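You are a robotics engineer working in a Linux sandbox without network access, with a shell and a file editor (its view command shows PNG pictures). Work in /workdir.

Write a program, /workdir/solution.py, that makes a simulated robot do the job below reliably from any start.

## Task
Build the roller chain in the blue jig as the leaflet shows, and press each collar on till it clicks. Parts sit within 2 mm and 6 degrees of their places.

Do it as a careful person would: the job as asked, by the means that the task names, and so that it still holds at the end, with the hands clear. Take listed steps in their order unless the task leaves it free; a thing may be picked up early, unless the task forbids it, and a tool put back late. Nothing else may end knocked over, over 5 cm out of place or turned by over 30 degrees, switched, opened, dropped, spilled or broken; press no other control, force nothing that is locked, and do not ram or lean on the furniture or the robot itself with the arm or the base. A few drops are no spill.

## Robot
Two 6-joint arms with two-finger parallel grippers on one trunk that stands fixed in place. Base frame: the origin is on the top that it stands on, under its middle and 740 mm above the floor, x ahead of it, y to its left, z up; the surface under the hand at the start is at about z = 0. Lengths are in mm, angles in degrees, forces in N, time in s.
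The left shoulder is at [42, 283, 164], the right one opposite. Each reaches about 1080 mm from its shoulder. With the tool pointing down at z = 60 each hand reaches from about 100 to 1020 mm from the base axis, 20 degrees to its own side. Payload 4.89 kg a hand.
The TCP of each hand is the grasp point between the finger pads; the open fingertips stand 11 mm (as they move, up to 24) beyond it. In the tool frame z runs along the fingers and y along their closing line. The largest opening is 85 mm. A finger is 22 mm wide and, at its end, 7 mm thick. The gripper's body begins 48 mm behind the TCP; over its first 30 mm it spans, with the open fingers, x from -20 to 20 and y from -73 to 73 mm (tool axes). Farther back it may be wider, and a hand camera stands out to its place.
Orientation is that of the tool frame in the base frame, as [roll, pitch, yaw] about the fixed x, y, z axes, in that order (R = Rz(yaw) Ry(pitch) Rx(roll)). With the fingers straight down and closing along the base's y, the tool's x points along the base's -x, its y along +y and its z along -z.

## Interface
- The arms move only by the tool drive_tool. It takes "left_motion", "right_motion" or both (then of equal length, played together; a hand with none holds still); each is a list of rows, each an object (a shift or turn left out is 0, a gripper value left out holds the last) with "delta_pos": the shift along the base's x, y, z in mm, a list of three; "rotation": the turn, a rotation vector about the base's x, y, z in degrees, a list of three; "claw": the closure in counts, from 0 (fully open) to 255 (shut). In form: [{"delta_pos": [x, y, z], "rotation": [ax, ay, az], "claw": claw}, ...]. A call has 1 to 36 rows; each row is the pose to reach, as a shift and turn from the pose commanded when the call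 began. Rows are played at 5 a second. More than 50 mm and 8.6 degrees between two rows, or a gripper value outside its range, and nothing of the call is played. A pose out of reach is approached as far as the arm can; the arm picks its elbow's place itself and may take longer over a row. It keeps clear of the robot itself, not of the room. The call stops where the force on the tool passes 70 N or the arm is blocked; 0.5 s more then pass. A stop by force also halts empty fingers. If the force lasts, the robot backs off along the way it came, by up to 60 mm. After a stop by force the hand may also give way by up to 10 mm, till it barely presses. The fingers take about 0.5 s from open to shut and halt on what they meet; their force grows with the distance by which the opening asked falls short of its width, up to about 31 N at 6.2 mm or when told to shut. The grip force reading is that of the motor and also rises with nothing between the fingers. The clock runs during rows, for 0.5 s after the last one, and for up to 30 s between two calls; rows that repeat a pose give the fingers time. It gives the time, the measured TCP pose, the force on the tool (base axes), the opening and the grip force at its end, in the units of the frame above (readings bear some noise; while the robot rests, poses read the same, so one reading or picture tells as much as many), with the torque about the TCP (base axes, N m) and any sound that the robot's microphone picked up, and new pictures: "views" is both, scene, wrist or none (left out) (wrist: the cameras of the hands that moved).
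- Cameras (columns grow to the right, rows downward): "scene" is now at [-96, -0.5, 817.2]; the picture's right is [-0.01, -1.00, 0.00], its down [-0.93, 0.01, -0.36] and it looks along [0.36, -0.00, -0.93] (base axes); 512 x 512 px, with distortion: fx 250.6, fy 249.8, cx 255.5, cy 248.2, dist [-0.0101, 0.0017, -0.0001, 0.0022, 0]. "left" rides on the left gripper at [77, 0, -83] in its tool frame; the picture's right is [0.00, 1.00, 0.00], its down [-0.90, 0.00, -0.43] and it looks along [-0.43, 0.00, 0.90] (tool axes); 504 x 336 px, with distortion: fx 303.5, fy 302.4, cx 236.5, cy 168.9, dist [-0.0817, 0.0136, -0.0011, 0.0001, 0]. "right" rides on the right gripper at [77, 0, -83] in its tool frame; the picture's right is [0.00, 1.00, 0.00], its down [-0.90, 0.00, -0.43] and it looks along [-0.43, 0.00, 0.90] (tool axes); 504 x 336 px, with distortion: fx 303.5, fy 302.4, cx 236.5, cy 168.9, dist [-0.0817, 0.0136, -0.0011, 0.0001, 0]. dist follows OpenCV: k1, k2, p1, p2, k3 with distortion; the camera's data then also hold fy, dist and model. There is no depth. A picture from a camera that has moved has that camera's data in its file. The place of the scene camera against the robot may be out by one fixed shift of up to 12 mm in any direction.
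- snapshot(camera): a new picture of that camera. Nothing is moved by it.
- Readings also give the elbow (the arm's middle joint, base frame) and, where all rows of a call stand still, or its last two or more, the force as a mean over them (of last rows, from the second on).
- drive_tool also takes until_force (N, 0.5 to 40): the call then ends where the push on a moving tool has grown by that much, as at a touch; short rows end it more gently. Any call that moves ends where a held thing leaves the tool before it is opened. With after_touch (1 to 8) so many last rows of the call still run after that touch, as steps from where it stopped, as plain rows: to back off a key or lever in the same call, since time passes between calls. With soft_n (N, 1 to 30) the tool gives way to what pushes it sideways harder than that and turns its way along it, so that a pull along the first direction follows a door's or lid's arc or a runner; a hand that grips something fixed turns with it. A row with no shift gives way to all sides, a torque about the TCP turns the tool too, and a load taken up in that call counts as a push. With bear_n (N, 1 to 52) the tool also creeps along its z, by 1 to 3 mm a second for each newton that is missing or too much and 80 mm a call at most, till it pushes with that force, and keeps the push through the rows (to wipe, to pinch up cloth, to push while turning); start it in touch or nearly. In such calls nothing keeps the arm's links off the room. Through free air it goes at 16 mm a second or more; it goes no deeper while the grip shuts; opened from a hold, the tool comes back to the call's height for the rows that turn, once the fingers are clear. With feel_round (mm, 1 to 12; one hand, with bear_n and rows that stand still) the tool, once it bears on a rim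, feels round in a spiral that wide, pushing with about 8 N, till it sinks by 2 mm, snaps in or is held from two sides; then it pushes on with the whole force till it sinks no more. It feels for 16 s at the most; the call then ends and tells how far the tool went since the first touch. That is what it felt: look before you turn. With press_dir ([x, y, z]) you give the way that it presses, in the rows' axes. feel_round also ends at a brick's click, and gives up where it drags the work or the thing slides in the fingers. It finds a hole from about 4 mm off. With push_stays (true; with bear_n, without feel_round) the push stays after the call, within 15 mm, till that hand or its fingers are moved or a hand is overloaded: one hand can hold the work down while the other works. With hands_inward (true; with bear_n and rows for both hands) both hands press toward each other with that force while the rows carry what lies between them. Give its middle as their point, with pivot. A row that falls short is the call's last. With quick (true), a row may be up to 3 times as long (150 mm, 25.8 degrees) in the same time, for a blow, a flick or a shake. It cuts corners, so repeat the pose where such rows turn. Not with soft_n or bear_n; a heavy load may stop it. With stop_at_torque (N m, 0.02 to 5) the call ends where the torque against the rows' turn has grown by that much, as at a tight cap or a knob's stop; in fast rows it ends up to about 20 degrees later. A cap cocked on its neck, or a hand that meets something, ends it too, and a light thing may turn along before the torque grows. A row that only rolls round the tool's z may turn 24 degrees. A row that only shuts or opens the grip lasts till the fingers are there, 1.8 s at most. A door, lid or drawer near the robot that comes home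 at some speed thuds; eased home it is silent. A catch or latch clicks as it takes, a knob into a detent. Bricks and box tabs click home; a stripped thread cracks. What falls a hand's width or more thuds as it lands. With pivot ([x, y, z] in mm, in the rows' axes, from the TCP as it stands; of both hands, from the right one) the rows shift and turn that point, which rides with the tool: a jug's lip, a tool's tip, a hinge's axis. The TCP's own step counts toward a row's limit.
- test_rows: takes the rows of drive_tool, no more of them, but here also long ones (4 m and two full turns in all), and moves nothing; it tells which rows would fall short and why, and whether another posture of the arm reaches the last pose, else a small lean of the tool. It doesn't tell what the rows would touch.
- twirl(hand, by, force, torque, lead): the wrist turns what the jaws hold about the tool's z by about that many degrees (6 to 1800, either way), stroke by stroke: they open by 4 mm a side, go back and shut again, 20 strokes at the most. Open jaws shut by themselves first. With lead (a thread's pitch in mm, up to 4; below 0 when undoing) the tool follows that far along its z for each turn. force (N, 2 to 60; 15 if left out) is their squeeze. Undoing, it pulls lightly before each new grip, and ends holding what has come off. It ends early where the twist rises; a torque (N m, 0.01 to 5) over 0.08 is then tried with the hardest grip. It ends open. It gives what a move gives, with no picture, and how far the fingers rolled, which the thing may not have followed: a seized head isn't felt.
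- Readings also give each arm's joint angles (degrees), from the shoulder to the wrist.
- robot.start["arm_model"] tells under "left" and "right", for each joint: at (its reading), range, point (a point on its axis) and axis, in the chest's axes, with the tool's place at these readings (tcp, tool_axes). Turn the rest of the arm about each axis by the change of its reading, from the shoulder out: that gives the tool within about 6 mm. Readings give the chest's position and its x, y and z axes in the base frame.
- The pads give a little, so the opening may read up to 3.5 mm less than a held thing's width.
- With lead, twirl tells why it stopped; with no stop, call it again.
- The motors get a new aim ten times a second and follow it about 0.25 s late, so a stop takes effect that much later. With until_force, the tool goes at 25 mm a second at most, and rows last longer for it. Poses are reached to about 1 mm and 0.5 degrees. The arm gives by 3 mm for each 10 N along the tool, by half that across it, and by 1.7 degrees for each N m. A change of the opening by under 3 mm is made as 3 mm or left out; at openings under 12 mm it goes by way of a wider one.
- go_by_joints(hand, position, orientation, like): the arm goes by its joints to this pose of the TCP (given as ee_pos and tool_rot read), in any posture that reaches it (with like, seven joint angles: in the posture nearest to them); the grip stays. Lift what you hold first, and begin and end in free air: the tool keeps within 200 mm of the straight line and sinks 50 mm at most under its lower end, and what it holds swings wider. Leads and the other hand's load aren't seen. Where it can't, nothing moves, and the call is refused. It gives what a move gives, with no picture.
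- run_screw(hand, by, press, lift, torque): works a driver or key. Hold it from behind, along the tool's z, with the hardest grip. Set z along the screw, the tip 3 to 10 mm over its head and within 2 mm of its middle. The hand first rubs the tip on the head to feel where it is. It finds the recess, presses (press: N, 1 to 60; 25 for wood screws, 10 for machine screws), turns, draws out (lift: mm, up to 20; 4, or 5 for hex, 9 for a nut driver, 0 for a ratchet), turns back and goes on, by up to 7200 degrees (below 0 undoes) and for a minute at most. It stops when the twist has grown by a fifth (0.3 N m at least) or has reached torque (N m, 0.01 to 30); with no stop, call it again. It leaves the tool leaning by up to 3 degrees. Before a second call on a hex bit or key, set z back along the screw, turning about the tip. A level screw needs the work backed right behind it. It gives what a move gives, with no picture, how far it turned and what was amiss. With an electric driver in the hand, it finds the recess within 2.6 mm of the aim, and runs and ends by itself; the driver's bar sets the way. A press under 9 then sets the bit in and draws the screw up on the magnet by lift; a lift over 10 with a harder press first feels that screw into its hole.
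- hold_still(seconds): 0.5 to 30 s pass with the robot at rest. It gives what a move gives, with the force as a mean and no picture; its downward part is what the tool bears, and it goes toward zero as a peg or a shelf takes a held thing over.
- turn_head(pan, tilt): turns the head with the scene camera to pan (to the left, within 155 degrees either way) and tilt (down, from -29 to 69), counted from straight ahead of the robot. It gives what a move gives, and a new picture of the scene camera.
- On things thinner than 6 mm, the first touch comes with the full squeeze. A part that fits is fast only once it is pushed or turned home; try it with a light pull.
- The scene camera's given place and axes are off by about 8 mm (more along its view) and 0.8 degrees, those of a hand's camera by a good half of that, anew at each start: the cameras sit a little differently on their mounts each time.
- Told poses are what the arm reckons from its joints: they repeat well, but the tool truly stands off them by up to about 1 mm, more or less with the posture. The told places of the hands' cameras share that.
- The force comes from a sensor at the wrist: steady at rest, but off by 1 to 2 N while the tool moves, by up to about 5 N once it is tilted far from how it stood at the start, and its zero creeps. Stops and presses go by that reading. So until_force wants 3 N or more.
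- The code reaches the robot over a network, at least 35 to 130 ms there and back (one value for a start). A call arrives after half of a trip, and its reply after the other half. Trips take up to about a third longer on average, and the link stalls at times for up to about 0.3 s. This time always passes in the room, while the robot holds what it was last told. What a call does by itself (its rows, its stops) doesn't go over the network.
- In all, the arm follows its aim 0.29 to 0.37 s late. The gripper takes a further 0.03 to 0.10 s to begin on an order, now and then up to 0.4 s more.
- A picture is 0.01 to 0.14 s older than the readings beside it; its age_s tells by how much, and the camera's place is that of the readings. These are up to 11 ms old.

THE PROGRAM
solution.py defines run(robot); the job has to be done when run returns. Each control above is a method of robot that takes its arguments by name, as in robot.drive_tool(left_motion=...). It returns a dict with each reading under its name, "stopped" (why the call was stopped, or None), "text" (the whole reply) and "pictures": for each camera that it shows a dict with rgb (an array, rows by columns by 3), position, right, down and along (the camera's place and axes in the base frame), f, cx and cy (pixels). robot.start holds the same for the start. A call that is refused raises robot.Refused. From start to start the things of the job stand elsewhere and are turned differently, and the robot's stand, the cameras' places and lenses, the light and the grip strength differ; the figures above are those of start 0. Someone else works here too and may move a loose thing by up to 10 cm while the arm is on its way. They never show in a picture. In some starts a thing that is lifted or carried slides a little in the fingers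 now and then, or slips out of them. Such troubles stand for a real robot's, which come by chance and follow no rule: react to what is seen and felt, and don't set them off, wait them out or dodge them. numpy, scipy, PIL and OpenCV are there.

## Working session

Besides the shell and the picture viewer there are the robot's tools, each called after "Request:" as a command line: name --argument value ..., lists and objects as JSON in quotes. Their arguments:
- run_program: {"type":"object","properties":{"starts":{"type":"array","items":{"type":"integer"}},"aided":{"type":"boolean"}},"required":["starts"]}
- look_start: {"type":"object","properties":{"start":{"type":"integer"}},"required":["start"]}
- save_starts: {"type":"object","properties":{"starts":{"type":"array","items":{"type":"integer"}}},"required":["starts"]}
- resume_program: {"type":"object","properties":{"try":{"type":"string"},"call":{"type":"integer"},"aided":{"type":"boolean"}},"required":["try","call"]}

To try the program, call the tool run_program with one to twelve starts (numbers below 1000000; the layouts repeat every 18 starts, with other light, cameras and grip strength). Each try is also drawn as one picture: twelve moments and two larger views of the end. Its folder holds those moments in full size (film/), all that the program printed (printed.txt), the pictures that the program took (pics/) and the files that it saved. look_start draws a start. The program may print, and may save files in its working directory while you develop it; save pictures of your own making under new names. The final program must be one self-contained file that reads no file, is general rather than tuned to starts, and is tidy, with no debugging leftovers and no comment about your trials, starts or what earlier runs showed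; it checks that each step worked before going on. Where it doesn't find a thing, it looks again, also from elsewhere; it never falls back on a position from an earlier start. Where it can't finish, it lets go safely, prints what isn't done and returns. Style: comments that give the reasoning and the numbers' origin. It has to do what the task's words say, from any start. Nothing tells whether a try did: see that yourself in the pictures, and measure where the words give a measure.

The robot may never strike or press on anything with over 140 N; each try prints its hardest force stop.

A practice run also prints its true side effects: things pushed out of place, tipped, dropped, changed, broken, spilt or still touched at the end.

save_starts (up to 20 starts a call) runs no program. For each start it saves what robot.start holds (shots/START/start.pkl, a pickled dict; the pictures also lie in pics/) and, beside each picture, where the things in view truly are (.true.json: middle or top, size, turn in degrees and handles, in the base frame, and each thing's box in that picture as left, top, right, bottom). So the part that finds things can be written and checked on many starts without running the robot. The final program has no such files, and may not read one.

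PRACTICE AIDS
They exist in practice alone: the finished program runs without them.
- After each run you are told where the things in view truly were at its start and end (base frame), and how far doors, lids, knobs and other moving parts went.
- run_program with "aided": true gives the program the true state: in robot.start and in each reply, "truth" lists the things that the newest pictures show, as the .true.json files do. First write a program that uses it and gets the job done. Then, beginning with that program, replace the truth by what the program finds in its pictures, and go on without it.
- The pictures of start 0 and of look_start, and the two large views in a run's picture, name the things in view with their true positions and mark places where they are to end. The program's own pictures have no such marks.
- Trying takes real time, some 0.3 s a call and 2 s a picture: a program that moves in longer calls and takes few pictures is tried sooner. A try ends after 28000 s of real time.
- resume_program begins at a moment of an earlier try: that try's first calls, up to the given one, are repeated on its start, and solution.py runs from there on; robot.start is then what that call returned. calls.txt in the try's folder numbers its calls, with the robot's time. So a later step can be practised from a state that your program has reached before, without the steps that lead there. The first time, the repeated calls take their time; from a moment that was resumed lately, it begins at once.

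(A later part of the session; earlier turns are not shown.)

```bash
cd /workdir && cat src/c_picture.py src/d_find.py
```

```text
# ---------------------------------------------------------------------------------------------
# Pictures, and fitting outlines to their edges
# ---------------------------------------------------------------------------------------------

# Where a hand camera is told to sit in the tool frame, and its right, down and along there.
CAMERA_PLACE = np.array([77.0, 0.0, -83.0])
CAMERA_AXES = np.array([[0.0, 1.0, 0.0], [-0.9026, 0.0, -0.4305], [-0.4305, 0.0, 0.9026]])


class Camera:
    """What the calibration learns of a camera: its mounting error and its colour cast."""

    def __init__(self):
        self.shift, self.rotation, self.cast = np.zeros(3), np.eye(3), np.zeros(2)

    def set_error(self, error):
        self.shift, self.rotation = np.array(error[:3]), turn(error[3:], 1.0)


class Picture:
    def __init__(self, data, camera, tool=None, opening=85.0):
        """tool is the (place, axes) of the hand that carries the camera, if one does."""
        self.data, self.camera, self.tool, self.opening = data, camera, tool, opening
        self.told_axes = np.array([data["right"], data["down"], data["along"]], float)
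        self.smooth = cv2.GaussianBlur(data["rgb"].astype(np.float32), (0, 0), 0.6)

    @property
    def eye(self):
        return self.data["position"] + self.camera.shift @ self.told_axes

    @property
    def axes(self):
        return self.camera.rotation @ self.told_axes

    def pixels(self, points):
        """Projects points with OpenCV's lens model; those far outside the view get -1000."""
        local = (points - self.eye) @ self.axes.T
        depth = np.maximum(local[..., 2], 1e-3)
        x, y = local[..., 0] / depth, local[..., 1] / depth
        k1, k2, p1, p2, k3 = self.data["dist"]
        r2 = x * x + y * y
        radial = 1 + r2 * (k1 + r2 * (k2 + r2 * k3))
        column = self.data["f"] * (x * radial + 2 * p1 * x * y + p2 * (r2 + 2 * x * x)) + self.data["cx"]
        row = self.data["fy"] * (y * radial + p1 * (r2 + 2 * y * y) + 2 * p2 * x * y) + self.data["cy"]
        return np.where(r2[..., None] < 4, np.stack([column, row], -1), -1000.0)

    def shows(self, points, border=3):
        """Whether points are inside the picture and not behind the hand's own fingers."""
        pixels = self.pixels(points)
        rows, columns = self.smooth.shape[:2]
        shown = ((pixels >= border) & (pixels < (columns - border, rows - border))).all(-1)
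        if self.tool is not None:
            place, axes = self.tool
            eye, rays = (self.eye - place) @ axes, (points - self.eye) @ axes + 1e-9
            for half, y0, y1, z0, z1 in finger_boxes(self.opening):
                for side in (1, -1):
                    a = ((-half, side * y0, z0) - eye) / rays
                    b = ((half, side * y1, z1) - eye) / rays
                    enters, leaves = np.minimum(a, b).max(-1), np.maximum(a, b).min(-1)
                    shown &= (enters > leaves) | (enters > 0.99)
        return shown

    def sample(self, image, pixels, mode=cv2.INTER_LINEAR):
        return cv2.remap(image, pixels.astype(np.float32), None, mode, borderMode=cv2.BORDER_REPLICATE)

    def at(self, image, points):
        return self.sample(image, self.pixels(points)[None])[0]

    @cached_property
    def chroma(self):
        """Log ratios red/green and blue/green, which don't depend on how bright the light is."""
        logs = np.log(self.smooth + 6)
        return np.stack([logs[..., 0] - logs[..., 1], logs[..., 2] - logs[..., 1]], -1)

    def colour(self, name):
        """How much each pixel, from 0 to 1, has that colour.

        Measured chromas: mat (-0.66, -0.2), up to (-0.35, -0.15) in glare; jig (-0.35, 0.31);
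        steel and white things (0, -0.05); wood (0.23, -0.39); brass (0.2, -0.75); fence (0.5, -0.1).
        """
        red, blue = np.moveaxis(self.chroma - self.camera.cast.astype(np.float32), -1, 0)
        if name == "mat":
            return ramp(red, -0.2, -0.32) * ramp(blue, 0.06, -0.02) * ramp(blue, -0.55, -0.4)
        if name == "blue":
            return ramp(blue, 0.08, 0.2) * ramp(red, -0.05, -0.15)
        if name == "grey":
            return ramp(red, -0.42, -0.14) * ramp(red, 0.2, 0.1) * ramp(blue, 0.2, 0.1) * ramp(blue, -0.32, -0.2)
        if name == "brass":
            # Where it glints, the red and green channels clip and the blue ratio shrinks.
            glint = ramp(self.smooth[..., 0], 225, 250)
            return ramp(blue - 0.3 * glint, -0.42, -0.6) * ramp(red, -0.2, -0.02) * ramp(self.smooth[..., 0], 45, 75)
        if name == "wood":
            return ramp(red, 0.08, 0.16) * ramp(blue, -0.18, -0.28) * ramp(blue, -0.65, -0.55)
        return ramp(red, 0.22, 0.32) * ramp(blue, -0.28, -0.2)

    def edges(self, outline, reach, image=None):
        """Looks across an outline, up to reach pixels, for the strongest change of colour.

        Gives the edge pixels, the outline's normals there and the edges' strengths (0 if unseen).
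        """
        image = self.smooth if image is None else image
        pixels = self.pixels(outline[:, 0])
        along = self.pixels(outline[:, 0] + 0.1 * outline[:, 1]) - pixels
        along /= np.linalg.norm(along, axis=1, keepdims=True) + 1e-9
        normals = along[:, ::-1] * (1, -1)
        steps = np.arange(-reach - 0.5, reach + 0.51, 0.25)
        line = pixels[:, None] + normals[:, None] * steps[None, :, None]
        profile = sum(self.sample(image, line + k * along[:, None], cv2.INTER_CUBIC) for k in (-0.7, 0, 0.7)) / 3
        slope = np.linalg.norm(np.atleast_3d(profile[:, 4:] - profile[:, :-4]), axis=2)
        before, here, after, steps = slope[:, :-2], slope[:, 1:-1], slope[:, 2:], steps[3:-3]
        peaks = np.where((here >= before) & (here > after), here, 0)
        best = np.arange(len(outline)), np.argmax(peaks * np.exp(-0.7 * (steps / reach) ** 2), axis=1)
        curve = np.minimum(before[best] - 2 * here[best] + after[best], -1e-6)
        offsets = steps[best[1]] + 0.25 * np.clip(0.5 * (before[best] - after[best]) / curve, -1, 1)
        return pixels + normals * offsets[:, None], normals, peaks[best] * self.shows(outline[:, 0])

    def support(self, outline):
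        """The share of an outline's shown points that have an edge within a pixel."""
        found, _, strength = self.edges(outline, 2.5)
        miss = np.linalg.norm(found - self.pixels(outline[:, 0]), axis=1)
        shown = self.shows(outline[:, 0]).sum()
        return float((ramp(strength, 3, 9) * ramp(miss, 1.4, 0.7)).sum() / max(shown, len(outline) / 2))


def fit(pictures, outline_of, start, spread, reaches, images=None):
    """Moves the parameters of outline_of(parameters) until it lies on the pictures' edges.

    spread says how far each parameter may be expected to stray from its start. Edges are sought
    anew in each round, with shorter reach; the Cauchy loss disregards those of other things.
    """
    start = np.array(start, float)
    values = start.copy()
    for reach in reaches:
        outline = outline_of(values)
        found = [picture.edges(outline, reach, image)
                 for picture, image in zip(pictures, images or [None] * len(pictures))]
        weights = [ramp(strength, 3, 12) for _, _, strength in found]
        scale = max(0.4, reach / 5)
        for _ in range(4):
            def misses(trial):
                points = outline_of(trial)[:, 0]
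                return np.concatenate([((picture.pixels(points) - pixels) * normals).sum(1)
                                       for picture, (pixels, normals, _) in zip(pictures, found)])
            miss = misses(values)
            slopes = np.stack([(misses(values + 0.01 * step) - miss) / 0.01 for step in np.eye(len(values))], 1)
            weight = np.concatenate(weights) / (scale ** 2 + miss ** 2)
            prior = 1 / np.square(spread)
            values -= np.linalg.solve(slopes.T @ (slopes * weight[:, None]) + np.diag(prior),
                                      slopes.T @ (weight * miss) + prior * (values - start))
    outline_of(values)
    return values


def fit_part(pictures, part, spread, reaches=(3, 2, 1.5), axes=np.eye(3)):
    """The part where the pictures show it; spread is for its shift and its turn along axes."""
    def trial(values):
        return part.moved(axes @ values[:3], axes @ values[3:])

    shown = visible_outline(pictures[-1], part)
    found = trial(fit(pictures, lambda values: trial(values).outline[shown], np.zeros(6),
                      np.maximum(spread, 1e-3), reaches))
    found.score = min(picture.support(found.outline[visible_outline(picture, found)]) for picture in pictures)
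    return found


def visible_outline(picture, part):
    """Which points of its outline the part doesn't hide itself: a pin's shank covers some of its head."""
    points = OUTLINE[part.kind][:, 0]
    if part.kind != "pin":
        return np.ones(len(points), bool)
    eye = (picture.eye - part.origin) @ part.axes
    rays = eye - points
    upto = (HEIGHT["pin"] - points[:, 2]) / rays[:, 2]
    nearest = np.clip(-(points[:, :2] * rays[:, :2]).sum(1) / (rays[:, :2] ** 2).sum(1), 0, np.maximum(upto, 0))
    passes = np.linalg.norm(points[:, :2] + nearest[:, None] * rays[:, :2], axis=1)
    return (points[:, 2] > HEAD_TOP) | (passes > SHANK_RADIUS + 0.6)


# ---------------------------------------------------------------------------------------------
# Finding the jig and the parts
# ---------------------------------------------------------------------------------------------

def grid_points(xs, ys, z):
    x, y = np.meshgrid(xs, ys, indexing="ij")
    return np.stack([x, y, np.full_like(x, z)], -1)


def find_jig(picture, low, high):
    """The middle and axes of the longest blue bar between two corners, or None."""
    points = grid_points(np.arange(low[0], high[0], 2.0), np.arange(low[1], high[1], 2.0), JIG_TOP)
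    blue = (picture.sample(picture.colour("blue"), picture.pixels(points)) > 0.5) & picture.shows(points)
    labels, count = ndimage.label(ndimage.binary_closing(blue, iterations=3))
    best, least = None, 0.35
    for label in 1 + np.argsort(np.bincount(labels.ravel(), minlength=2)[1:])[::-1][:min(count, 8)]:
        middle, sides, angle = cv2.minAreaRect(points[labels == label][:, :2].astype(np.float32))
        # A side face adds up to 10 mm to the width, hence the looser measure across.
        wrong = abs(max(sides) / (2 * JIG_HALF[0]) - 1) + 0.4 * abs(min(sides) / (2 * JIG_HALF[1]) - 1)
        if wrong < least:
            yaw = wrap(angle + (90 if sides[1] > sides[0] else 0) - 90, 180) + 90
            best, least = (np.array([*middle, 0.0]), turn(UP, yaw)), wrong
    return best


def calibrate(pictures, jig):
    """Fits the camera's mounting error and the jig's place to pictures of the jig from one hand.

    Gives the jig as this arm reckons it, and how well the worst picture agrees.
    """
    camera = pictures[0].camera

    def jig_at(values):
        return np.array([values[0], values[1], 0.0]), turn(UP, values[2])

    def outline_of(outline):
        def trial(values):
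            camera.set_error(values[3:])
            return placed(outline, *jig_at(values))
        return trial

    # The told camera places can be 30 pixels out, so first match the blue patch alone.
    spread = np.array([10, 10, 2, 5, 5, 5, 0.5, 0.5, 0.5])
    values = np.r_[jig[0][:2], bearing(jig[1][:, 0]), np.zeros(6)]
    patches = [cv2.GaussianBlur(100 * picture.colour("blue"), (0, 0), 1.0) for picture in pictures]
    values = fit(pictures, outline_of(JIG_RIM), values, spread, (45, 30, 20, 12, 8), patches)
    values = fit(pictures, outline_of(JIG_RIM), values, spread, (8, 5))
    whole = np.concatenate([JIG_RIM, JIG_MARKS])
    values = fit(pictures, outline_of(whole), values, spread, (4, 3, 2, 2))
    face = placed(np.concatenate([segment((-140, y, JIG_TOP), (140, y, JIG_TOP), 30) for y in (-18, 18)]),
                  *jig_at(values))[:, 0]
    seen = np.concatenate([picture.at(picture.chroma, face)[picture.shows(face)] for picture in pictures])
    camera.cast = np.median(seen, axis=0) - (-0.35, 0.31)
    rim = placed(JIG_RIM, *jig_at(values))
    return jig_at(values), min(picture.support(rim[picture.shows(rim[:, 0])]) for picture in pictures)


def align(scene, jig):
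    """Corrects the scene camera's told place, which puts things up to 25 mm out, by the known jig."""
    def rim(values):
        scene.camera.set_error(values)
        return placed(JIG_RIM, *jig)

    spread = (7, 7, 9, 0.6, 0.6, 0.6)
    patch = cv2.GaussianBlur(100 * scene.colour("blue"), (0, 0), 0.7)
    fit([scene], rim, np.zeros(6), spread, (12, 8, 5, 3, 2), [patch])


class Plan:
    """A picture laid out flat on the bench, to be searched for round edges and faces.

    A level plane at another height shows as this plan scaled about the point under the camera.
    """

    def __init__(self, picture):
        self.picture, self.eye = picture, picture.eye
        self.step = self.eye[2] / 380  # a little finer than the pixels
        centre = self.eye - picture.axes[2] * self.eye[2] / picture.axes[2, 2]
        offsets = np.arange(-430, 430) * self.step
        self.points = grid_points(centre[0] + offsets, centre[1] + offsets, 0.0)
        self.pixels = picture.pixels(self.points)
        coarse = picture.shows(self.points[2::4, 2::4]).astype(np.uint8)
        self.shown = cv2.erode(cv2.resize(coarse, self.pixels.shape[:2], interpolation=cv2.INTER_NEAREST),
                               np.ones((7, 7), np.uint8)).astype(np.float32)
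        flat = cv2.GaussianBlur(picture.sample(np.log(picture.smooth + 20), self.pixels), (0, 0), 0.7)
        down, across = np.gradient(flat, axis=(0, 1))
        xx, yy, xy = (down * down).sum(2), (across * across).sum(2), (down * across).sum(2)
        # An edge's direction as a doubled angle, so that light on dark counts like dark on light.
        weight = self.shown / (xx + yy + 0.05 ** 2)
        self.direction = ((xx - yy) * weight, 2 * xy * weight)

    def colour(self, name):
        return self.picture.sample(self.picture.colour(name), self.pixels) * self.shown

    def scale(self, z):
        return self.eye[2] / (self.eye[2] - z)

    def lifted(self, image, z):
        """An image of the plan, moved so that each cell tells of the point at height z over it."""
        scale = self.scale(z)
        under = (self.eye[:2] - self.points[0, 0, :2]) / self.step
        matrix = np.array([[scale, 0, under[1] * (1 - scale)], [0, scale, under[0] * (1 - scale)]])
        return cv2.warpAffine(image, matrix, image.shape, flags=cv2.INTER_LINEAR | cv2.WARP_INVERSE_MAP)

    def offsets(self, z, radius):
        size = self.step / self.scale(z)
        half = int(radius / size) + 3
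        return *(np.mgrid[-half:half + 1, -half:half + 1] * size), size

    def ring(self, z, radius):
        """How much of a circle at that height is lined with edges."""
        x, y, size = self.offsets(z, radius)
        r2 = x * x + y * y + 1e-9
        weight = np.exp(-0.5 * ((np.sqrt(r2) - radius) / (0.7 * size)) ** 2)
        weight /= weight.sum()
        kernels = ((x * x - y * y) / r2 * weight, 2 * x * y / r2 * weight)
        return self.lifted(sum(cv2.filter2D(field, -1, kernel) for field, kernel in zip(self.direction, kernels)), z)

    def face(self, image, z, inner, outer):
        """The mean of an image over a flat ring at that height."""
        x, y, size = self.offsets(z, outer)
        r = np.hypot(x, y)
        kernel = ramp(r, outer + size / 2, outer - size / 2) * ramp(r + size * (inner == 0), inner - size / 2, inner + size / 2)
        return self.lifted(cv2.filter2D(image, -1, kernel / kernel.sum()), z)

    def peaks(self, score, least, apart, most=16):
        """The places, best first, where score is the greatest of its surroundings."""
        size = 2 * int(apart / self.step) + 1
        cells = np.argwhere((score >= least) & (score == cv2.dilate(score, np.ones((size, size), np.uint8))))
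        cells = sorted(map(tuple, cells), key=lambda cell: -score[cell])[:most]
        return [(self.points[cell].copy(), float(score[cell])) for cell in cells]


LEVEL = np.array([3, 3, 0, 0, 0, 0.0])  # spread of a fit that only slides a round part over its support


def find_pins(plan):
    """Standing pins: a steel rim on the mat and a small steel disc straight over it."""
    grey, top = plan.colour("grey"), HEIGHT["pin"]
    head = plan.ring(HEAD_TOP, HEAD_RADIUS).clip(0) * plan.face(grey, HEAD_TOP, 4.5, 6.5)
    tip = plan.ring(top, TIP_RADIUS).clip(0) * plan.face(grey, top, 0, 1.8)
    on_mat = ramp(plan.face(plan.colour("mat"), 0, 9.5, 13), 0.1, 0.3)
    pins = []
    for place, score in plan.peaks(np.sqrt(abs(head * (tip + 0.1))) * on_mat, 0.22, 12):
        pin = fit_part([plan.picture], Part("pin", place, np.eye(3)), LEVEL, (2, 1.5))
        pins.append(replace(pin, score=pin.score * min(1.0, score / 0.45)))
    return pins


def find_plates(plan, floor):
    """Outer plates and roller links: two steel eyes a pitch apart, with steel between them."""
    picture, grey, wood = plan.picture, plan.colour("grey"), plan.picture.colour("wood")
    top = floor + HEIGHT["plate"]
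    eye = (plan.ring(top, HOLE_RADIUS) + plan.ring(top, EYE_RADIUS)).clip(0) * plan.face(grey, top, 6, 10.5) ** 2
    eyes = [place for place, _ in plan.peaks(eye, 0.4, 10, 30)]
    parts = []
    for k, a in enumerate(eyes):
        for b in eyes[:k]:
            if abs(gap(a, b) - PITCH) > 3.5:
                continue
            part = Part("plate", (a + b) / 2 + floor * UP, turn(UP, bearing(b - a)))
            face = placed(segment((-16, 0, HEIGHT["plate"]), (16, 0, HEIGHT["plate"]), 9), part.origin, part.axes)
            if picture.at(picture.colour("grey"), face[:, 0]).mean() < 0.7:
                continue
            part = fit_part([picture], part, (3, 3, 0, 0, 0, 5))
            # A link's top is as high as that of a plate on the rest, but it has no wood beside it.
            beside = placed(np.concatenate([segment((-20, y, 0), (20, y, 0), 9) for y in (-19, 19)]), part.origin, part.axes)
            if floor == REST_TOP and picture.at(wood, beside[:, 0]).mean() < 0.25:
                part = replace(part, kind="link", origin=part.origin - floor * UP)
            parts.append(part)
    return parts


def find_brass(plan):
    """Rough places of collars, whichever way they lie: small patches of brass."""
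    brass, z = plan.colour("brass"), 13.0
    score = plan.face(brass, z, 0, 8.5) - plan.face(brass + 0.5 * plan.colour("wood"), z, 13, 17)
    return [Part("collar", place + (z - HEIGHT["collar"]) * UP, np.eye(3), min(1.0, value / 0.5))
            for place, value in plan.peaks(score, 0.25, 14)]


def find_parts(plan):
    return find_pins(plan) + find_plates(plan, REST_TOP) + find_plates(plan, 0.0) + find_brass(plan)


def measure(pictures, part):
    """The part as two close looks from different heights show it, on whichever floor they agree on."""
    sight = part.middle - pictures[-1].eye
    spread = LEVEL if part.kind in ROUND else (3, 3, 0, 0, 0, 5)
    trials = [fit_part(pictures, part.moved(sight * (floor - part.floor) / sight[2]), spread, (6, 4, 3, 2, 1.5))
              for floor in (0.0, BOARD_TOP, JIG_TOP, REST_TOP, FENCE_TOP)]
    return max(trials, key=lambda trial: trial.score)


def in_line(picture, part, other):
    """Whether the picture shows the two at one spot, as one part taken for two heights would be."""
    if (part.kind == "collar") != (other.kind == "collar") or (part.kind == "pin") != (other.kind == "pin"):
        return False
    sight = part.top - picture.eye
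    return np.linalg.norm(np.cross(other.top - picture.eye, sight)) < 11 * np.linalg.norm(sight)
```

```bash
cd /workdir && cat src/e_arm.py src/f_bench.py src/g_motion.py
```

```text
# ---------------------------------------------------------------------------------------------
# The arms. A pose is [x, y, z, yaw, pitch] of the TCP. At yaw 0 the fingers close along y, with
# the camera on the robot's side; a positive pitch turns the camera up about the closing line.
# ---------------------------------------------------------------------------------------------

SIDE = {"right": 1, "left": -1}
OTHER = {"right": "left", "left": "right"}

# From robot.start["arm_model"].
BASE_X, BASE_Y, SHOULDER_Z = 60.0, 420.0, 164.0
UPPER_ARM, FOREARM, OFFSET, NECK, HAND = 425.0, 392.2, 134.0, 100.0, 242.0


def make_pose(place, yaw, pitch=0.0):
    return np.array([*place, yaw, pitch], float)


def at_height(pose, z):
    return make_pose((pose[0], pose[1], z), *pose[3:])


def tool_axes(pose):
    ahead, pitch = heading(pose[3]), math.radians(pose[4])
    return np.array([math.sin(pitch) * UP - math.cos(pitch) * ahead, heading(pose[3] + 90),
                     -math.cos(pitch) * UP - math.sin(pitch) * ahead]).T


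def pose_of(place, axes):
    return make_pose(place, bearing(axes[:, 1]) - 90, math.degrees(math.atan2(axes[2, 0], -axes[2, 2])))


def arm_base(hand):
    return np.array([BASE_X, -BASE_Y * SIDE[hand], 0.0])


def arm_heading(hand, wrist):
    """Where the arm's plane points: it passes the wrist by OFFSET on the outer side."""
    reach = wrist - arm_base(hand)
    return bearing(reach) - SIDE[hand] * math.degrees(math.asin(OFFSET / max(OFFSET, gap(reach, (0, 0)))))


def unwound(hand, pose):
    """The pose with its yaw counted so that turning to it never takes the wrist through its stop."""
    ahead = arm_heading(hand, pose[:3] - HAND * tool_axes(pose)[:, 2])
    return make_pose(pose[:3], ahead + wrap(pose[3] - ahead), pose[4])


def parked(hand, swing):
    """High over the bench. Swung inward, the arm turns its wide shoulder away from the parts."""
    side = SIDE[hand]
    return make_pose(arm_base(hand) + turn(UP, side * swing) @ (380, side * OFFSET, 640), side * swing)


def row_of_balls(a, b, radius, count):
    return np.c_[np.linspace(a, b, count), np.full(count, radius)]


# Balls as x, y, z and radius, sized from the pictures and from the poses that test_rows refuses.
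HEAD_MOUNT = np.concatenate([row_of_balls((0, 0, 10), (0, 0, 65), 34, 3),
                             row_of_balls((-20, 0, 105), (-240, 0, 620), 35, 14), [(-96, 0, 830, 65)]])
GRIPPER = np.array([(0, 45, -68, 22), (0, -45, -68, 22), (0, 0, -100, 38), (0, 25, -28, 20), (0, -25, -28, 20),
                    (0, 0, 5, 18), (40, 0, -108, 24), (68, 0, -97, 18)], float)


def arm_balls(hand, pose):
    """Balls that fill the arm, as (base to upper arm, elbow to wrist, hand); None if out of reach."""
    axes, base = tool_axes(pose), arm_base(hand)
    wrist = pose[:3] - HAND * axes[:, 2]
    direction = arm_heading(hand, wrist)
    ahead, left = heading(direction), heading(direction + 90)
    inward, shoulder = SIDE[hand] * left, base + SHOULDER_Z * UP
    neck = np.cross(axes[:, 2], left)
    # Keep off the wrist's singular posture and 7 degrees off its last joint's stops.
    if np.linalg.norm(neck) < 0.6 or abs(math.degrees(math.atan2(neck @ axes[:, 1], -neck @ axes[:, 0]))) > 168:
        return None
    knuckle = wrist - NECK * neck / np.linalg.norm(neck) - OFFSET * inward
    out, up = (knuckle - shoulder) @ ahead, knuckle[2] - SHOULDER_Z
    span = math.hypot(out, up)
    # The elbow folds to a span of 118 mm and stretches to 817 mm.
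    if gap(wrist, base) < OFFSET + 30 or not 128 < span < 806:
        return None
    rise = math.atan2(up, out) + math.acos((UPPER_ARM ** 2 + span ** 2 - FOREARM ** 2) / (2 * UPPER_ARM * span))
    if rise > math.radians(170):
        return None
    elbow = shoulder + UPPER_ARM * (math.cos(rise) * ahead + math.sin(rise) * UP)
    beside = OFFSET * inward
    upper = [[(*(base + 10 * UP), 76)], row_of_balls(base + 70 * UP, shoulder, 83, 3),
             row_of_balls(shoulder + beside / 2, shoulder + beside, 63, 2),
             row_of_balls(shoulder + beside, elbow + beside, 54, 9)]
    lower = [row_of_balls(elbow + beside, elbow, 61, 3), row_of_balls(elbow, knuckle, 44, 10),
             row_of_balls(knuckle, knuckle + beside, 45, 4)]
    grip = [row_of_balls(knuckle + beside, wrist, 45, 3), row_of_balls(wrist, pose[:3] - 140 * axes[:, 2], 39, 3),
            np.c_[pose[:3] + GRIPPER[:, :3] @ axes.T, GRIPPER[:, 3]]]
    return tuple(np.concatenate(balls) for balls in (upper, lower, grip))


def ball_gap(a, b):
    return float((np.linalg.norm(a[:, None, :3] - b[:, :3], axis=2) - a[:, 3:] - b[:, 3]).min())


@cache
def finger_points(opening):
    """Points on the faces of both fingers, at most 6 mm apart, in the tool frame."""
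    points = []
    for half, y0, y1, z0, z1 in finger_boxes(opening)[:3]:
        lines = [np.linspace(a, b, int((b - a) / 6) + 2) for a, b in ((-half, half), (y0, y1), (z0, z1))]
        box = np.stack(np.meshgrid(*lines, indexing="ij"), -1)
        face = np.ones(box.shape[:3], bool)
        face[1:-1, 1:-1, 1:-1] = False
        points += [box[face], box[face] * (1, -1, 1)]
    return np.concatenate(points)


# ---------------------------------------------------------------------------------------------
# The bench: what stands on it, and how much room that leaves
# ---------------------------------------------------------------------------------------------

class Leaflet:
    """An A3 sheet that stands like a tent, given by the middle of its front edge and its yaw."""
    HALF, LENGTH, DEPTH, LEAN = 210.0, 297.0, 200.0, 63.0
    SLOPE = turn((0, 1, 0), -LEAN)[:, 0]

    def __init__(self, values):
        self.first = self.values = np.array(values, float)

    @classmethod
    def outline(cls, values, inset=0.0):
        """Its front edge and the lower part of its sides, which have the mat behind them."""
        a, b = (cls.SLOPE * inset + (0, side * (cls.HALF - inset), 0) for side in (1, -1))
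        edges = [segment(a, b, 20), segment(a, a + 170 * cls.SLOPE, 10), segment(b, b + 170 * cls.SLOPE, 10)]
        return placed(np.concatenate(edges), np.array([values[0], values[1], 0.0]), turn(UP, values[2]))

    @classmethod
    def find_all(cls, scene, nearest):
        """Tries all places beyond x = nearest for a frame that is white within and not without."""
        white = cv2.GaussianBlur(scene.colour("grey"), (0, 0), 1.5)
        places = grid_points(np.arange(nearest, 640, 10.0), np.arange(-560, 760, 12.0), 0.0).reshape(-1, 3)
        yaws = np.arange(-24, 25, 4.0)
        scores = np.array([sum(sign * scene.sample(white, scene.pixels(
            places[:, None] + cls.outline((0, 0, yaw), 14 * sign)[:, 0])).mean(1) for sign in (1, -1)) for yaw in yaws])
        leaflets = []
        while scores.max() > 0.4:
            yaw, k = np.unravel_index(scores.argmax(), scores.shape)
            leaflets.append(cls(fit([scene], cls.outline, (*places[k, :2], yaws[yaw]), (10, 10, 3), (4, 3, 2), [100 * white])))
            scores[:, abs(places[:, 1] - places[k, 1]) < 1.8 * cls.HALF] = 0
        return leaflets

    def refine(self, pictures):
        """The scene camera may be 20 mm out; the calibrated hand cameras know better."""
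        images = [cv2.GaussianBlur(100 * picture.colour("mat"), (0, 0), 0.8) for picture in pictures]
        self.values = fit(pictures, self.outline, self.first, (10, 10, 2), (22, 14, 8, 4, 3), images)

    def distance(self, points):
        local = (points - (*self.values[:2], 0)) @ turn(UP, self.values[2])
        deep, across, z = local[..., 0], local[..., 1], local[..., 2]
        front = z * self.SLOPE[0] - deep * self.SLOPE[2]
        outside = np.maximum(np.maximum(front, z - self.LENGTH * self.SLOPE[2]), deep - self.DEPTH)
        return np.hypot(np.maximum(outside, 0), np.maximum(abs(across) - self.HALF, 0))


def disc(radius):
    return cv2.getStructuringElement(cv2.MORPH_ELLIPSE, (2 * radius + 1, 2 * radius + 1))


class Bench:
    CELL = 2.0
    SURE = 0.75  # parts score 0.8 or more, their look-alikes 0.7 at the most

    def __init__(self, scene, jig):
        self.jig, self.loose, self.built, self.overviews = jig, [], [], []
        self.leaflets = Leaflet.find_all(scene, jig[0][0] + 90)
        # The mat ends at a wall on the right and at the back.
        wide = grid_points(np.arange(0, 1000, 8.0), np.arange(-1100, 400, 8.0), 0.0)
        mat = (scene.sample(scene.colour("mat"), scene.pixels(wide)) > 0.5) & scene.shows(wide)
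        mat = wide[ndimage.binary_opening(mat, np.ones((5, 5)))]
        self.right_wall, self.back_wall = mat[:, 1].min(), mat[:, 0].max()
        self.points = grid_points(np.arange(-60, 660, self.CELL), np.arange(self.right_wall, jig[0][1] + 520, self.CELL), 0.0)
        self.bare, self.red = np.zeros((2, *self.points.shape[:2]), bool)

    def on_grid(self, plan, image):
        scale, corner = self.CELL / plan.step, (self.points[0, 0] - plan.points[0, 0]) / plan.step
        return cv2.warpAffine(image, np.array([[scale, 0, corner[1]], [0, scale, corner[0]]]), self.bare.shape[::-1],
                              flags=cv2.INTER_LINEAR | cv2.WARP_INVERSE_MAP) > 0.5

    def note(self, picture, close_to=None):
        """Takes in what a hand camera shows, and gives the cells that it saw and those that were bare.

        A cell is bare if mat shows behind its foot or behind the point 12 mm over it. From afar a
        cell may be hidden by anything, so only a close look can take the bareness away again.
        """
        plan = Plan(picture)
        mat, red = plan.colour("mat"), plan.colour("red")
        seen = self.on_grid(plan, np.minimum(plan.shown, plan.lifted(plan.shown, BOARD_TOP)))
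        if close_to is None:
            self.overviews = self.overviews[-11:] + [picture]
            for leaflet in self.leaflets:
                leaflet.refine(self.overviews)
        else:
            self.bare &= ~(seen & (np.linalg.norm(self.points[..., :2] - close_to[:2], axis=2) < 50))
        bare = self.on_grid(plan, np.maximum(mat, plan.lifted(mat, BOARD_TOP)))
        self.bare |= bare
        self.red |= self.on_grid(plan, np.minimum(red, plan.lifted(red, FENCE_TOP - 6)))
        self.note_parts(plan)
        return seen, bare

    def note_parts(self, plan):
        picture = plan.picture
        found = []
        for part in sorted(find_parts(plan), key=lambda part: -part.score):
            sight = np.linspace(picture.eye, part.middle, 60)
            printed = any(leaflet.distance(sight).min() < 4 for leaflet in self.leaflets)
            twice = any(in_line(picture, part, other) for other in found + self.built)
            if part.score >= self.SURE and not printed and not twice:
                found.append(part)
        for old in self.loose:
            spots = old.middle + (old.outline[:, 0] - old.middle) * 0.7
            gone = picture.shows(spots).all() and picture.at(picture.colour("mat"), spots).mean() > 0.85
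            if not gone and not any(in_line(picture, new, old) for new in found):
                found.append(old)
        self.loose = found

    def count(self, kind):
        return sum(part.kind == kind for part in self.loose + self.built)

    def on_jig(self, part):
        middle = part.into(*self.jig).middle
        return abs(middle[0]) < JIG_HALF[0] and abs(middle[1]) < JIG_HALF[1]

    def room(self, hand, pose, others):
        """How many mm the arm keeps from walls, leaflets, the head's mount, itself and other balls."""
        balls = arm_balls(hand, pose)
        if balls is None:
            return -math.inf
        upper, lower, grip = balls
        moving = np.concatenate([upper[4:], lower, grip])
        x, y, radius = moving[:, 0], moving[:, 1], moving[:, 3]
        # The robot keeps 15 mm from itself, and 40 mm from the same arm's shoulder; the walls are known to 10 mm.
        itself = min(ball_gap(moving, others) - 15, ball_gap(grip, upper) - 40, ball_gap(grip[6:], lower[:12]) - 15)
        walls = min((y - radius).min() - self.right_wall, self.back_wall - (x + radius).max()) - 10
        return min(itself, walls, *((leaflet.distance(moving[:, :3]) - radius).min() for leaflet in self.leaflets))


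class Relief:
    """The heights of the low things round a place, in cells of 1 mm, for the fingers to keep off."""
    HALF = 180
    UNKNOWN_TOP = 30.0  # over the rest, the board and the samples, and under the fingers' linkage

    def __init__(self, bench, centre, target=None):
        self.corner = centre[:2] - self.HALF
        # Things narrower than 40 mm are parts, which are drawn below from what is known of them.
        covered = (~bench.bare).astype(np.uint8)
        wide = covered & cv2.dilate(cv2.morphologyEx(covered, cv2.MORPH_OPEN, disc(10)), disc(4))
        fence = covered & cv2.dilate(bench.red.astype(np.uint8), disc(1))
        standing = target.floor if target and target.floor > 6 else self.UNKNOWN_TOP
        shift = (self.corner - bench.points[0, 0, :2]) / bench.CELL
        self.height = cv2.warpAffine(
            np.maximum(wide * standing, fence * FENCE_TOP), np.array([[0.5, 0, shift[1]], [0, 0.5, shift[0]]]),
            (2 * self.HALF, 2 * self.HALF), flags=cv2.INTER_NEAREST | cv2.WARP_INVERSE_MAP, borderMode=cv2.BORDER_REPLICATE)
        origin, axes = bench.jig
        self.height[self.footprint(origin + (JIG_RIM[:, 0] * (1.025, 1.15, 1)) @ axes.T)] = 0
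        solids = [origin + solid[:, 0] @ axes.T for solid in JIG_SOLIDS]
        for points in solids + [part.body for part in bench.loose + bench.built if part is not target]:
            self.height = np.maximum(self.height, self.footprint(points) * round(points[:, 2].max(), 1))
        self.levels = np.unique(self.height)[1:]
        self.distance = np.array([cv2.distanceTransform((self.height < level).astype(np.uint8), cv2.DIST_L2, 5)
                                  for level in self.levels] + [np.full(self.height.shape, 999, np.float32)])

    def footprint(self, points):
        hull = cv2.convexHull(np.round(points[:, 1::-1] - self.corner[::-1]).astype(np.int32))
        return cv2.fillConvexPoly(np.zeros(self.height.shape, np.uint8), hull, 1) > 0

    def room(self, pose, opening):
        """How many mm the gripper keeps, sideways, from everything that reaches up to it."""
        fingers, body = finger_points(opening), GRIPPER[GRIPPER[:, 2] < -50]
        points = pose[:3] + np.concatenate([fingers, body[:, :3]]) @ tool_axes(pose).T
        radius = np.r_[np.zeros(len(fingers)), body[:, 3]]
        lowest = points[:, 2] - radius
        if lowest[len(fingers):].min() < 12:
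            return -math.inf
        rows, columns = np.clip(np.round(points[:, :2] - self.corner).astype(int), 0, 2 * self.HALF - 1).T
        return float((self.distance[np.searchsorted(self.levels, lowest), rows, columns] - radius).min())


# ---------------------------------------------------------------------------------------------
# Moving
# ---------------------------------------------------------------------------------------------

class Trouble(Exception):
    """A step went wrong in a way that looking again and trying again may mend."""


class Slipped(Trouble):
    pass


class GiveUp(Exception):
    pass


COMFORT = 25.0  # room that is as good as any more
IDLE_SWING = 65.0
CLEAR_Z = 68.0  # pins in the jig reach up to 54.5 mm


def claw_for(opening):
    """From the openings that the gripper reads at these counts."""
    return round(float(np.interp(opening, (0, 8.5, 18.2, 25.3, 35, 52, 85), (255, 229, 200, 180, 150, 100, 0))))


def between(a, b, step):
    """Poses from just after a to b, within a row's limits of 50 mm and 8.6 degrees."""
    count = math.ceil(max(np.linalg.norm(b[:3] - a[:3]) / step, np.linalg.norm(b[3:] - a[3:]) / 7.8, 0.5))
    return list(np.linspace(a, b, count + 1)[1:])


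class Arms:
    """One arm works at a time, while the other is parked."""

    def __init__(self, robot):
        self.robot, self.reply, self.bench, self.hand = robot, robot.start, None, "right"
        self.cameras = {hand: Camera() for hand in SIDE}
        self.aims = {hand: self.tool(hand) for hand in SIDE}
        self.holding, self.clicked = None, False
        self.idle = {hand: np.concatenate([*arm_balls(hand, parked(hand, IDLE_SWING)), HEAD_MOUNT]) for hand in SIDE}

    def tool(self, hand=None):
        """The measured place and axes of a hand."""
        hand = hand or self.hand
        return (np.array(self.reply[f"{hand}_ee_pos"], float),
                Rotation.from_euler("xyz", self.reply[f"{hand}_tool_rot"], degrees=True).as_matrix())

    @property
    def pose(self):
        return unwound(self.hand, pose_of(*self.aims[self.hand]))

    @property
    def width(self):
        return self.reply[f"{self.hand}_width"]

    @property
    def picture(self):
        return Picture(self.reply["pictures"][self.hand], self.cameras[self.hand], self.tool(), self.width)

    def room(self, hand, pose):
        return self.bench.room(hand, pose, self.idle[OTHER[hand]])

    def play(self, poses, opening=None, look=False, touch=None):
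        """Drives through poses; with touch, until the push has grown by that. Tells if it did."""
        hand = self.hand
        # The arm follows a third of a second late: repeat the last pose, for a sharp picture.
        poses = poses + [poses[-1]] * 2
        while poses:
            # Twenty rows turn by less than 180 degrees, so their rotation vectors don't wrap.
            count = 36 if touch else 20
            now, poses = poses[:count], poses[count:]
            place, axes = self.aims[hand]
            rows = [{"delta_pos": (pose[:3] - place).tolist(),
                     "rotation": Rotation.from_matrix(tool_axes(pose) @ axes.T).as_rotvec(degrees=True).tolist(),
                     **({} if opening is None else {"claw": claw_for(opening)})} for pose in now]
            options = {"until_force": touch} if touch else {}
            self.reply = self.robot.drive_tool(**{f"{hand}_motion": rows}, **options,
                                               views="wrist" if look and not poses else "none")
            self.clicked |= any(word in line for line in self.reply["text"].splitlines() if line.startswith("heard")
                                for word in ("snap", "click"))
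            stopped, short = self.reply["stopped"], "out of reach" in self.reply["text"]
            # Rows count from the commanded pose, which is known exactly unless the call was cut short.
            # The arm comes to rest within 0.5 mm of it, so a greater miss is an error in that reckoning.
            astray = not poses and np.linalg.norm(self.tool()[0] - now[-1][:3]) > 1.0
            pushed = np.linalg.norm(self.reply[f"{hand}_wrist_force"]) > 3
            self.aims[hand] = self.tool() if stopped or short or (astray and not pushed) else (now[-1][:3], tool_axes(now[-1]))
            if self.holding and self.width < self.holding - 3:
                self.holding = None
                raise Slipped("the part slipped out of the fingers")
            if stopped and touch and "as much as was asked" in stopped:
                return True
            if stopped or short:
                raise Trouble(stopped or "a pose was out of reach")
        return False

    def go(self, *stops, step=45.0, **options):
        """Straight lines through the stops, with a pause at each so that no corner is cut."""
        poses, last = [], self.pose
        for stop in stops:
            poses += between(last, stop, step) + [stop]
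            last = stop
        return self.play(poses[:-1], **options)

    def route(self, goal, lowest):
        """Stops on a free way to goal that runs no lower than lowest: straight, else by a detour."""
        hand, start, goal = self.hand, self.pose, unwound(self.hand, goal)
        up, over = (at_height(pose, max(pose[2], lowest)) for pose in (start, goal))
        middle = self.bench.jig[0]
        places = [middle + (x, y, z) for x in (-90, 0, 80) for y in range(-300, 301, 100)
                  for z in {min(up[2], over[2]), 250, 400}]
        detours = [[]]
        for place in sorted(places, key=lambda place: np.linalg.norm(place - up[:3]) + np.linalg.norm(place - over[:3])):
            # Turn either on the way or, where the camera would swing into something, at the detour.
            detours.append([unwound(hand, make_pose(place, *(up[3:] + over[3:]) / 2))])
            detours.append([unwound(hand, make_pose(place, *pose[3:])) for pose in (up, over)])
        for wish in (COMFORT, 12, 4):
            least = min(wish, self.room(hand, up) - 2, self.room(hand, over) - 2)
            for detour in detours:
                stops = [up, *detour, over]
                if all(self.room(hand, pose) >= least for a, b in zip(stops, stops[1:]) for pose in between(a, b, 25)):
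                    stops = [start, *stops, goal]
                    return [b for a, b in zip(stops, stops[1:]) if not np.allclose(a, b)] or [goal]
        raise Trouble("there is no free way")

    def travel(self, goal, lowest=CLEAR_Z + 25, **options):
        self.go(*self.route(goal, lowest), step=35.0 if self.holding else 45.0, **options)

    def swing(self, hand, to):
        """Turns a parked arm about its base."""
        self.hand = hand
        swings = np.linspace(SIDE[hand] * self.pose[3], to, 13)
        self.play([parked(hand, swing) for swing in swings[1:]])

    def wake(self):
        """Parks both hands, which start over the leaflets: straight up first."""
        for self.hand in SIDE:
            self.go(at_height(self.pose, max(self.pose[2], 420)), unwound(self.hand, parked(self.hand, 0)), opening=85)

    def use(self, hand):
        """Both arms can't be swung inward at once, so they change over by way of straight ahead."""
        if hand != self.hand:
            self.travel(parked(self.hand, 0))
            self.swing(hand, 0)
            self.swing(OTHER[hand], IDLE_SWING)
            self.hand = hand

    def grip(self, width):
        """Shuts the fingers on something that should be so wide; the pads give by up to 3.5 mm."""
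        self.play([self.pose] * 2, opening=0)
        if not -3.5 < self.width - width < 2.5:
            raise Trouble(f"the fingers closed to {self.width:.0f} mm, not {width:.0f}")
        self.holding = self.width

    def release(self, opening):
        self.holding = None
        self.play([self.pose] * 2, opening=opening)
```

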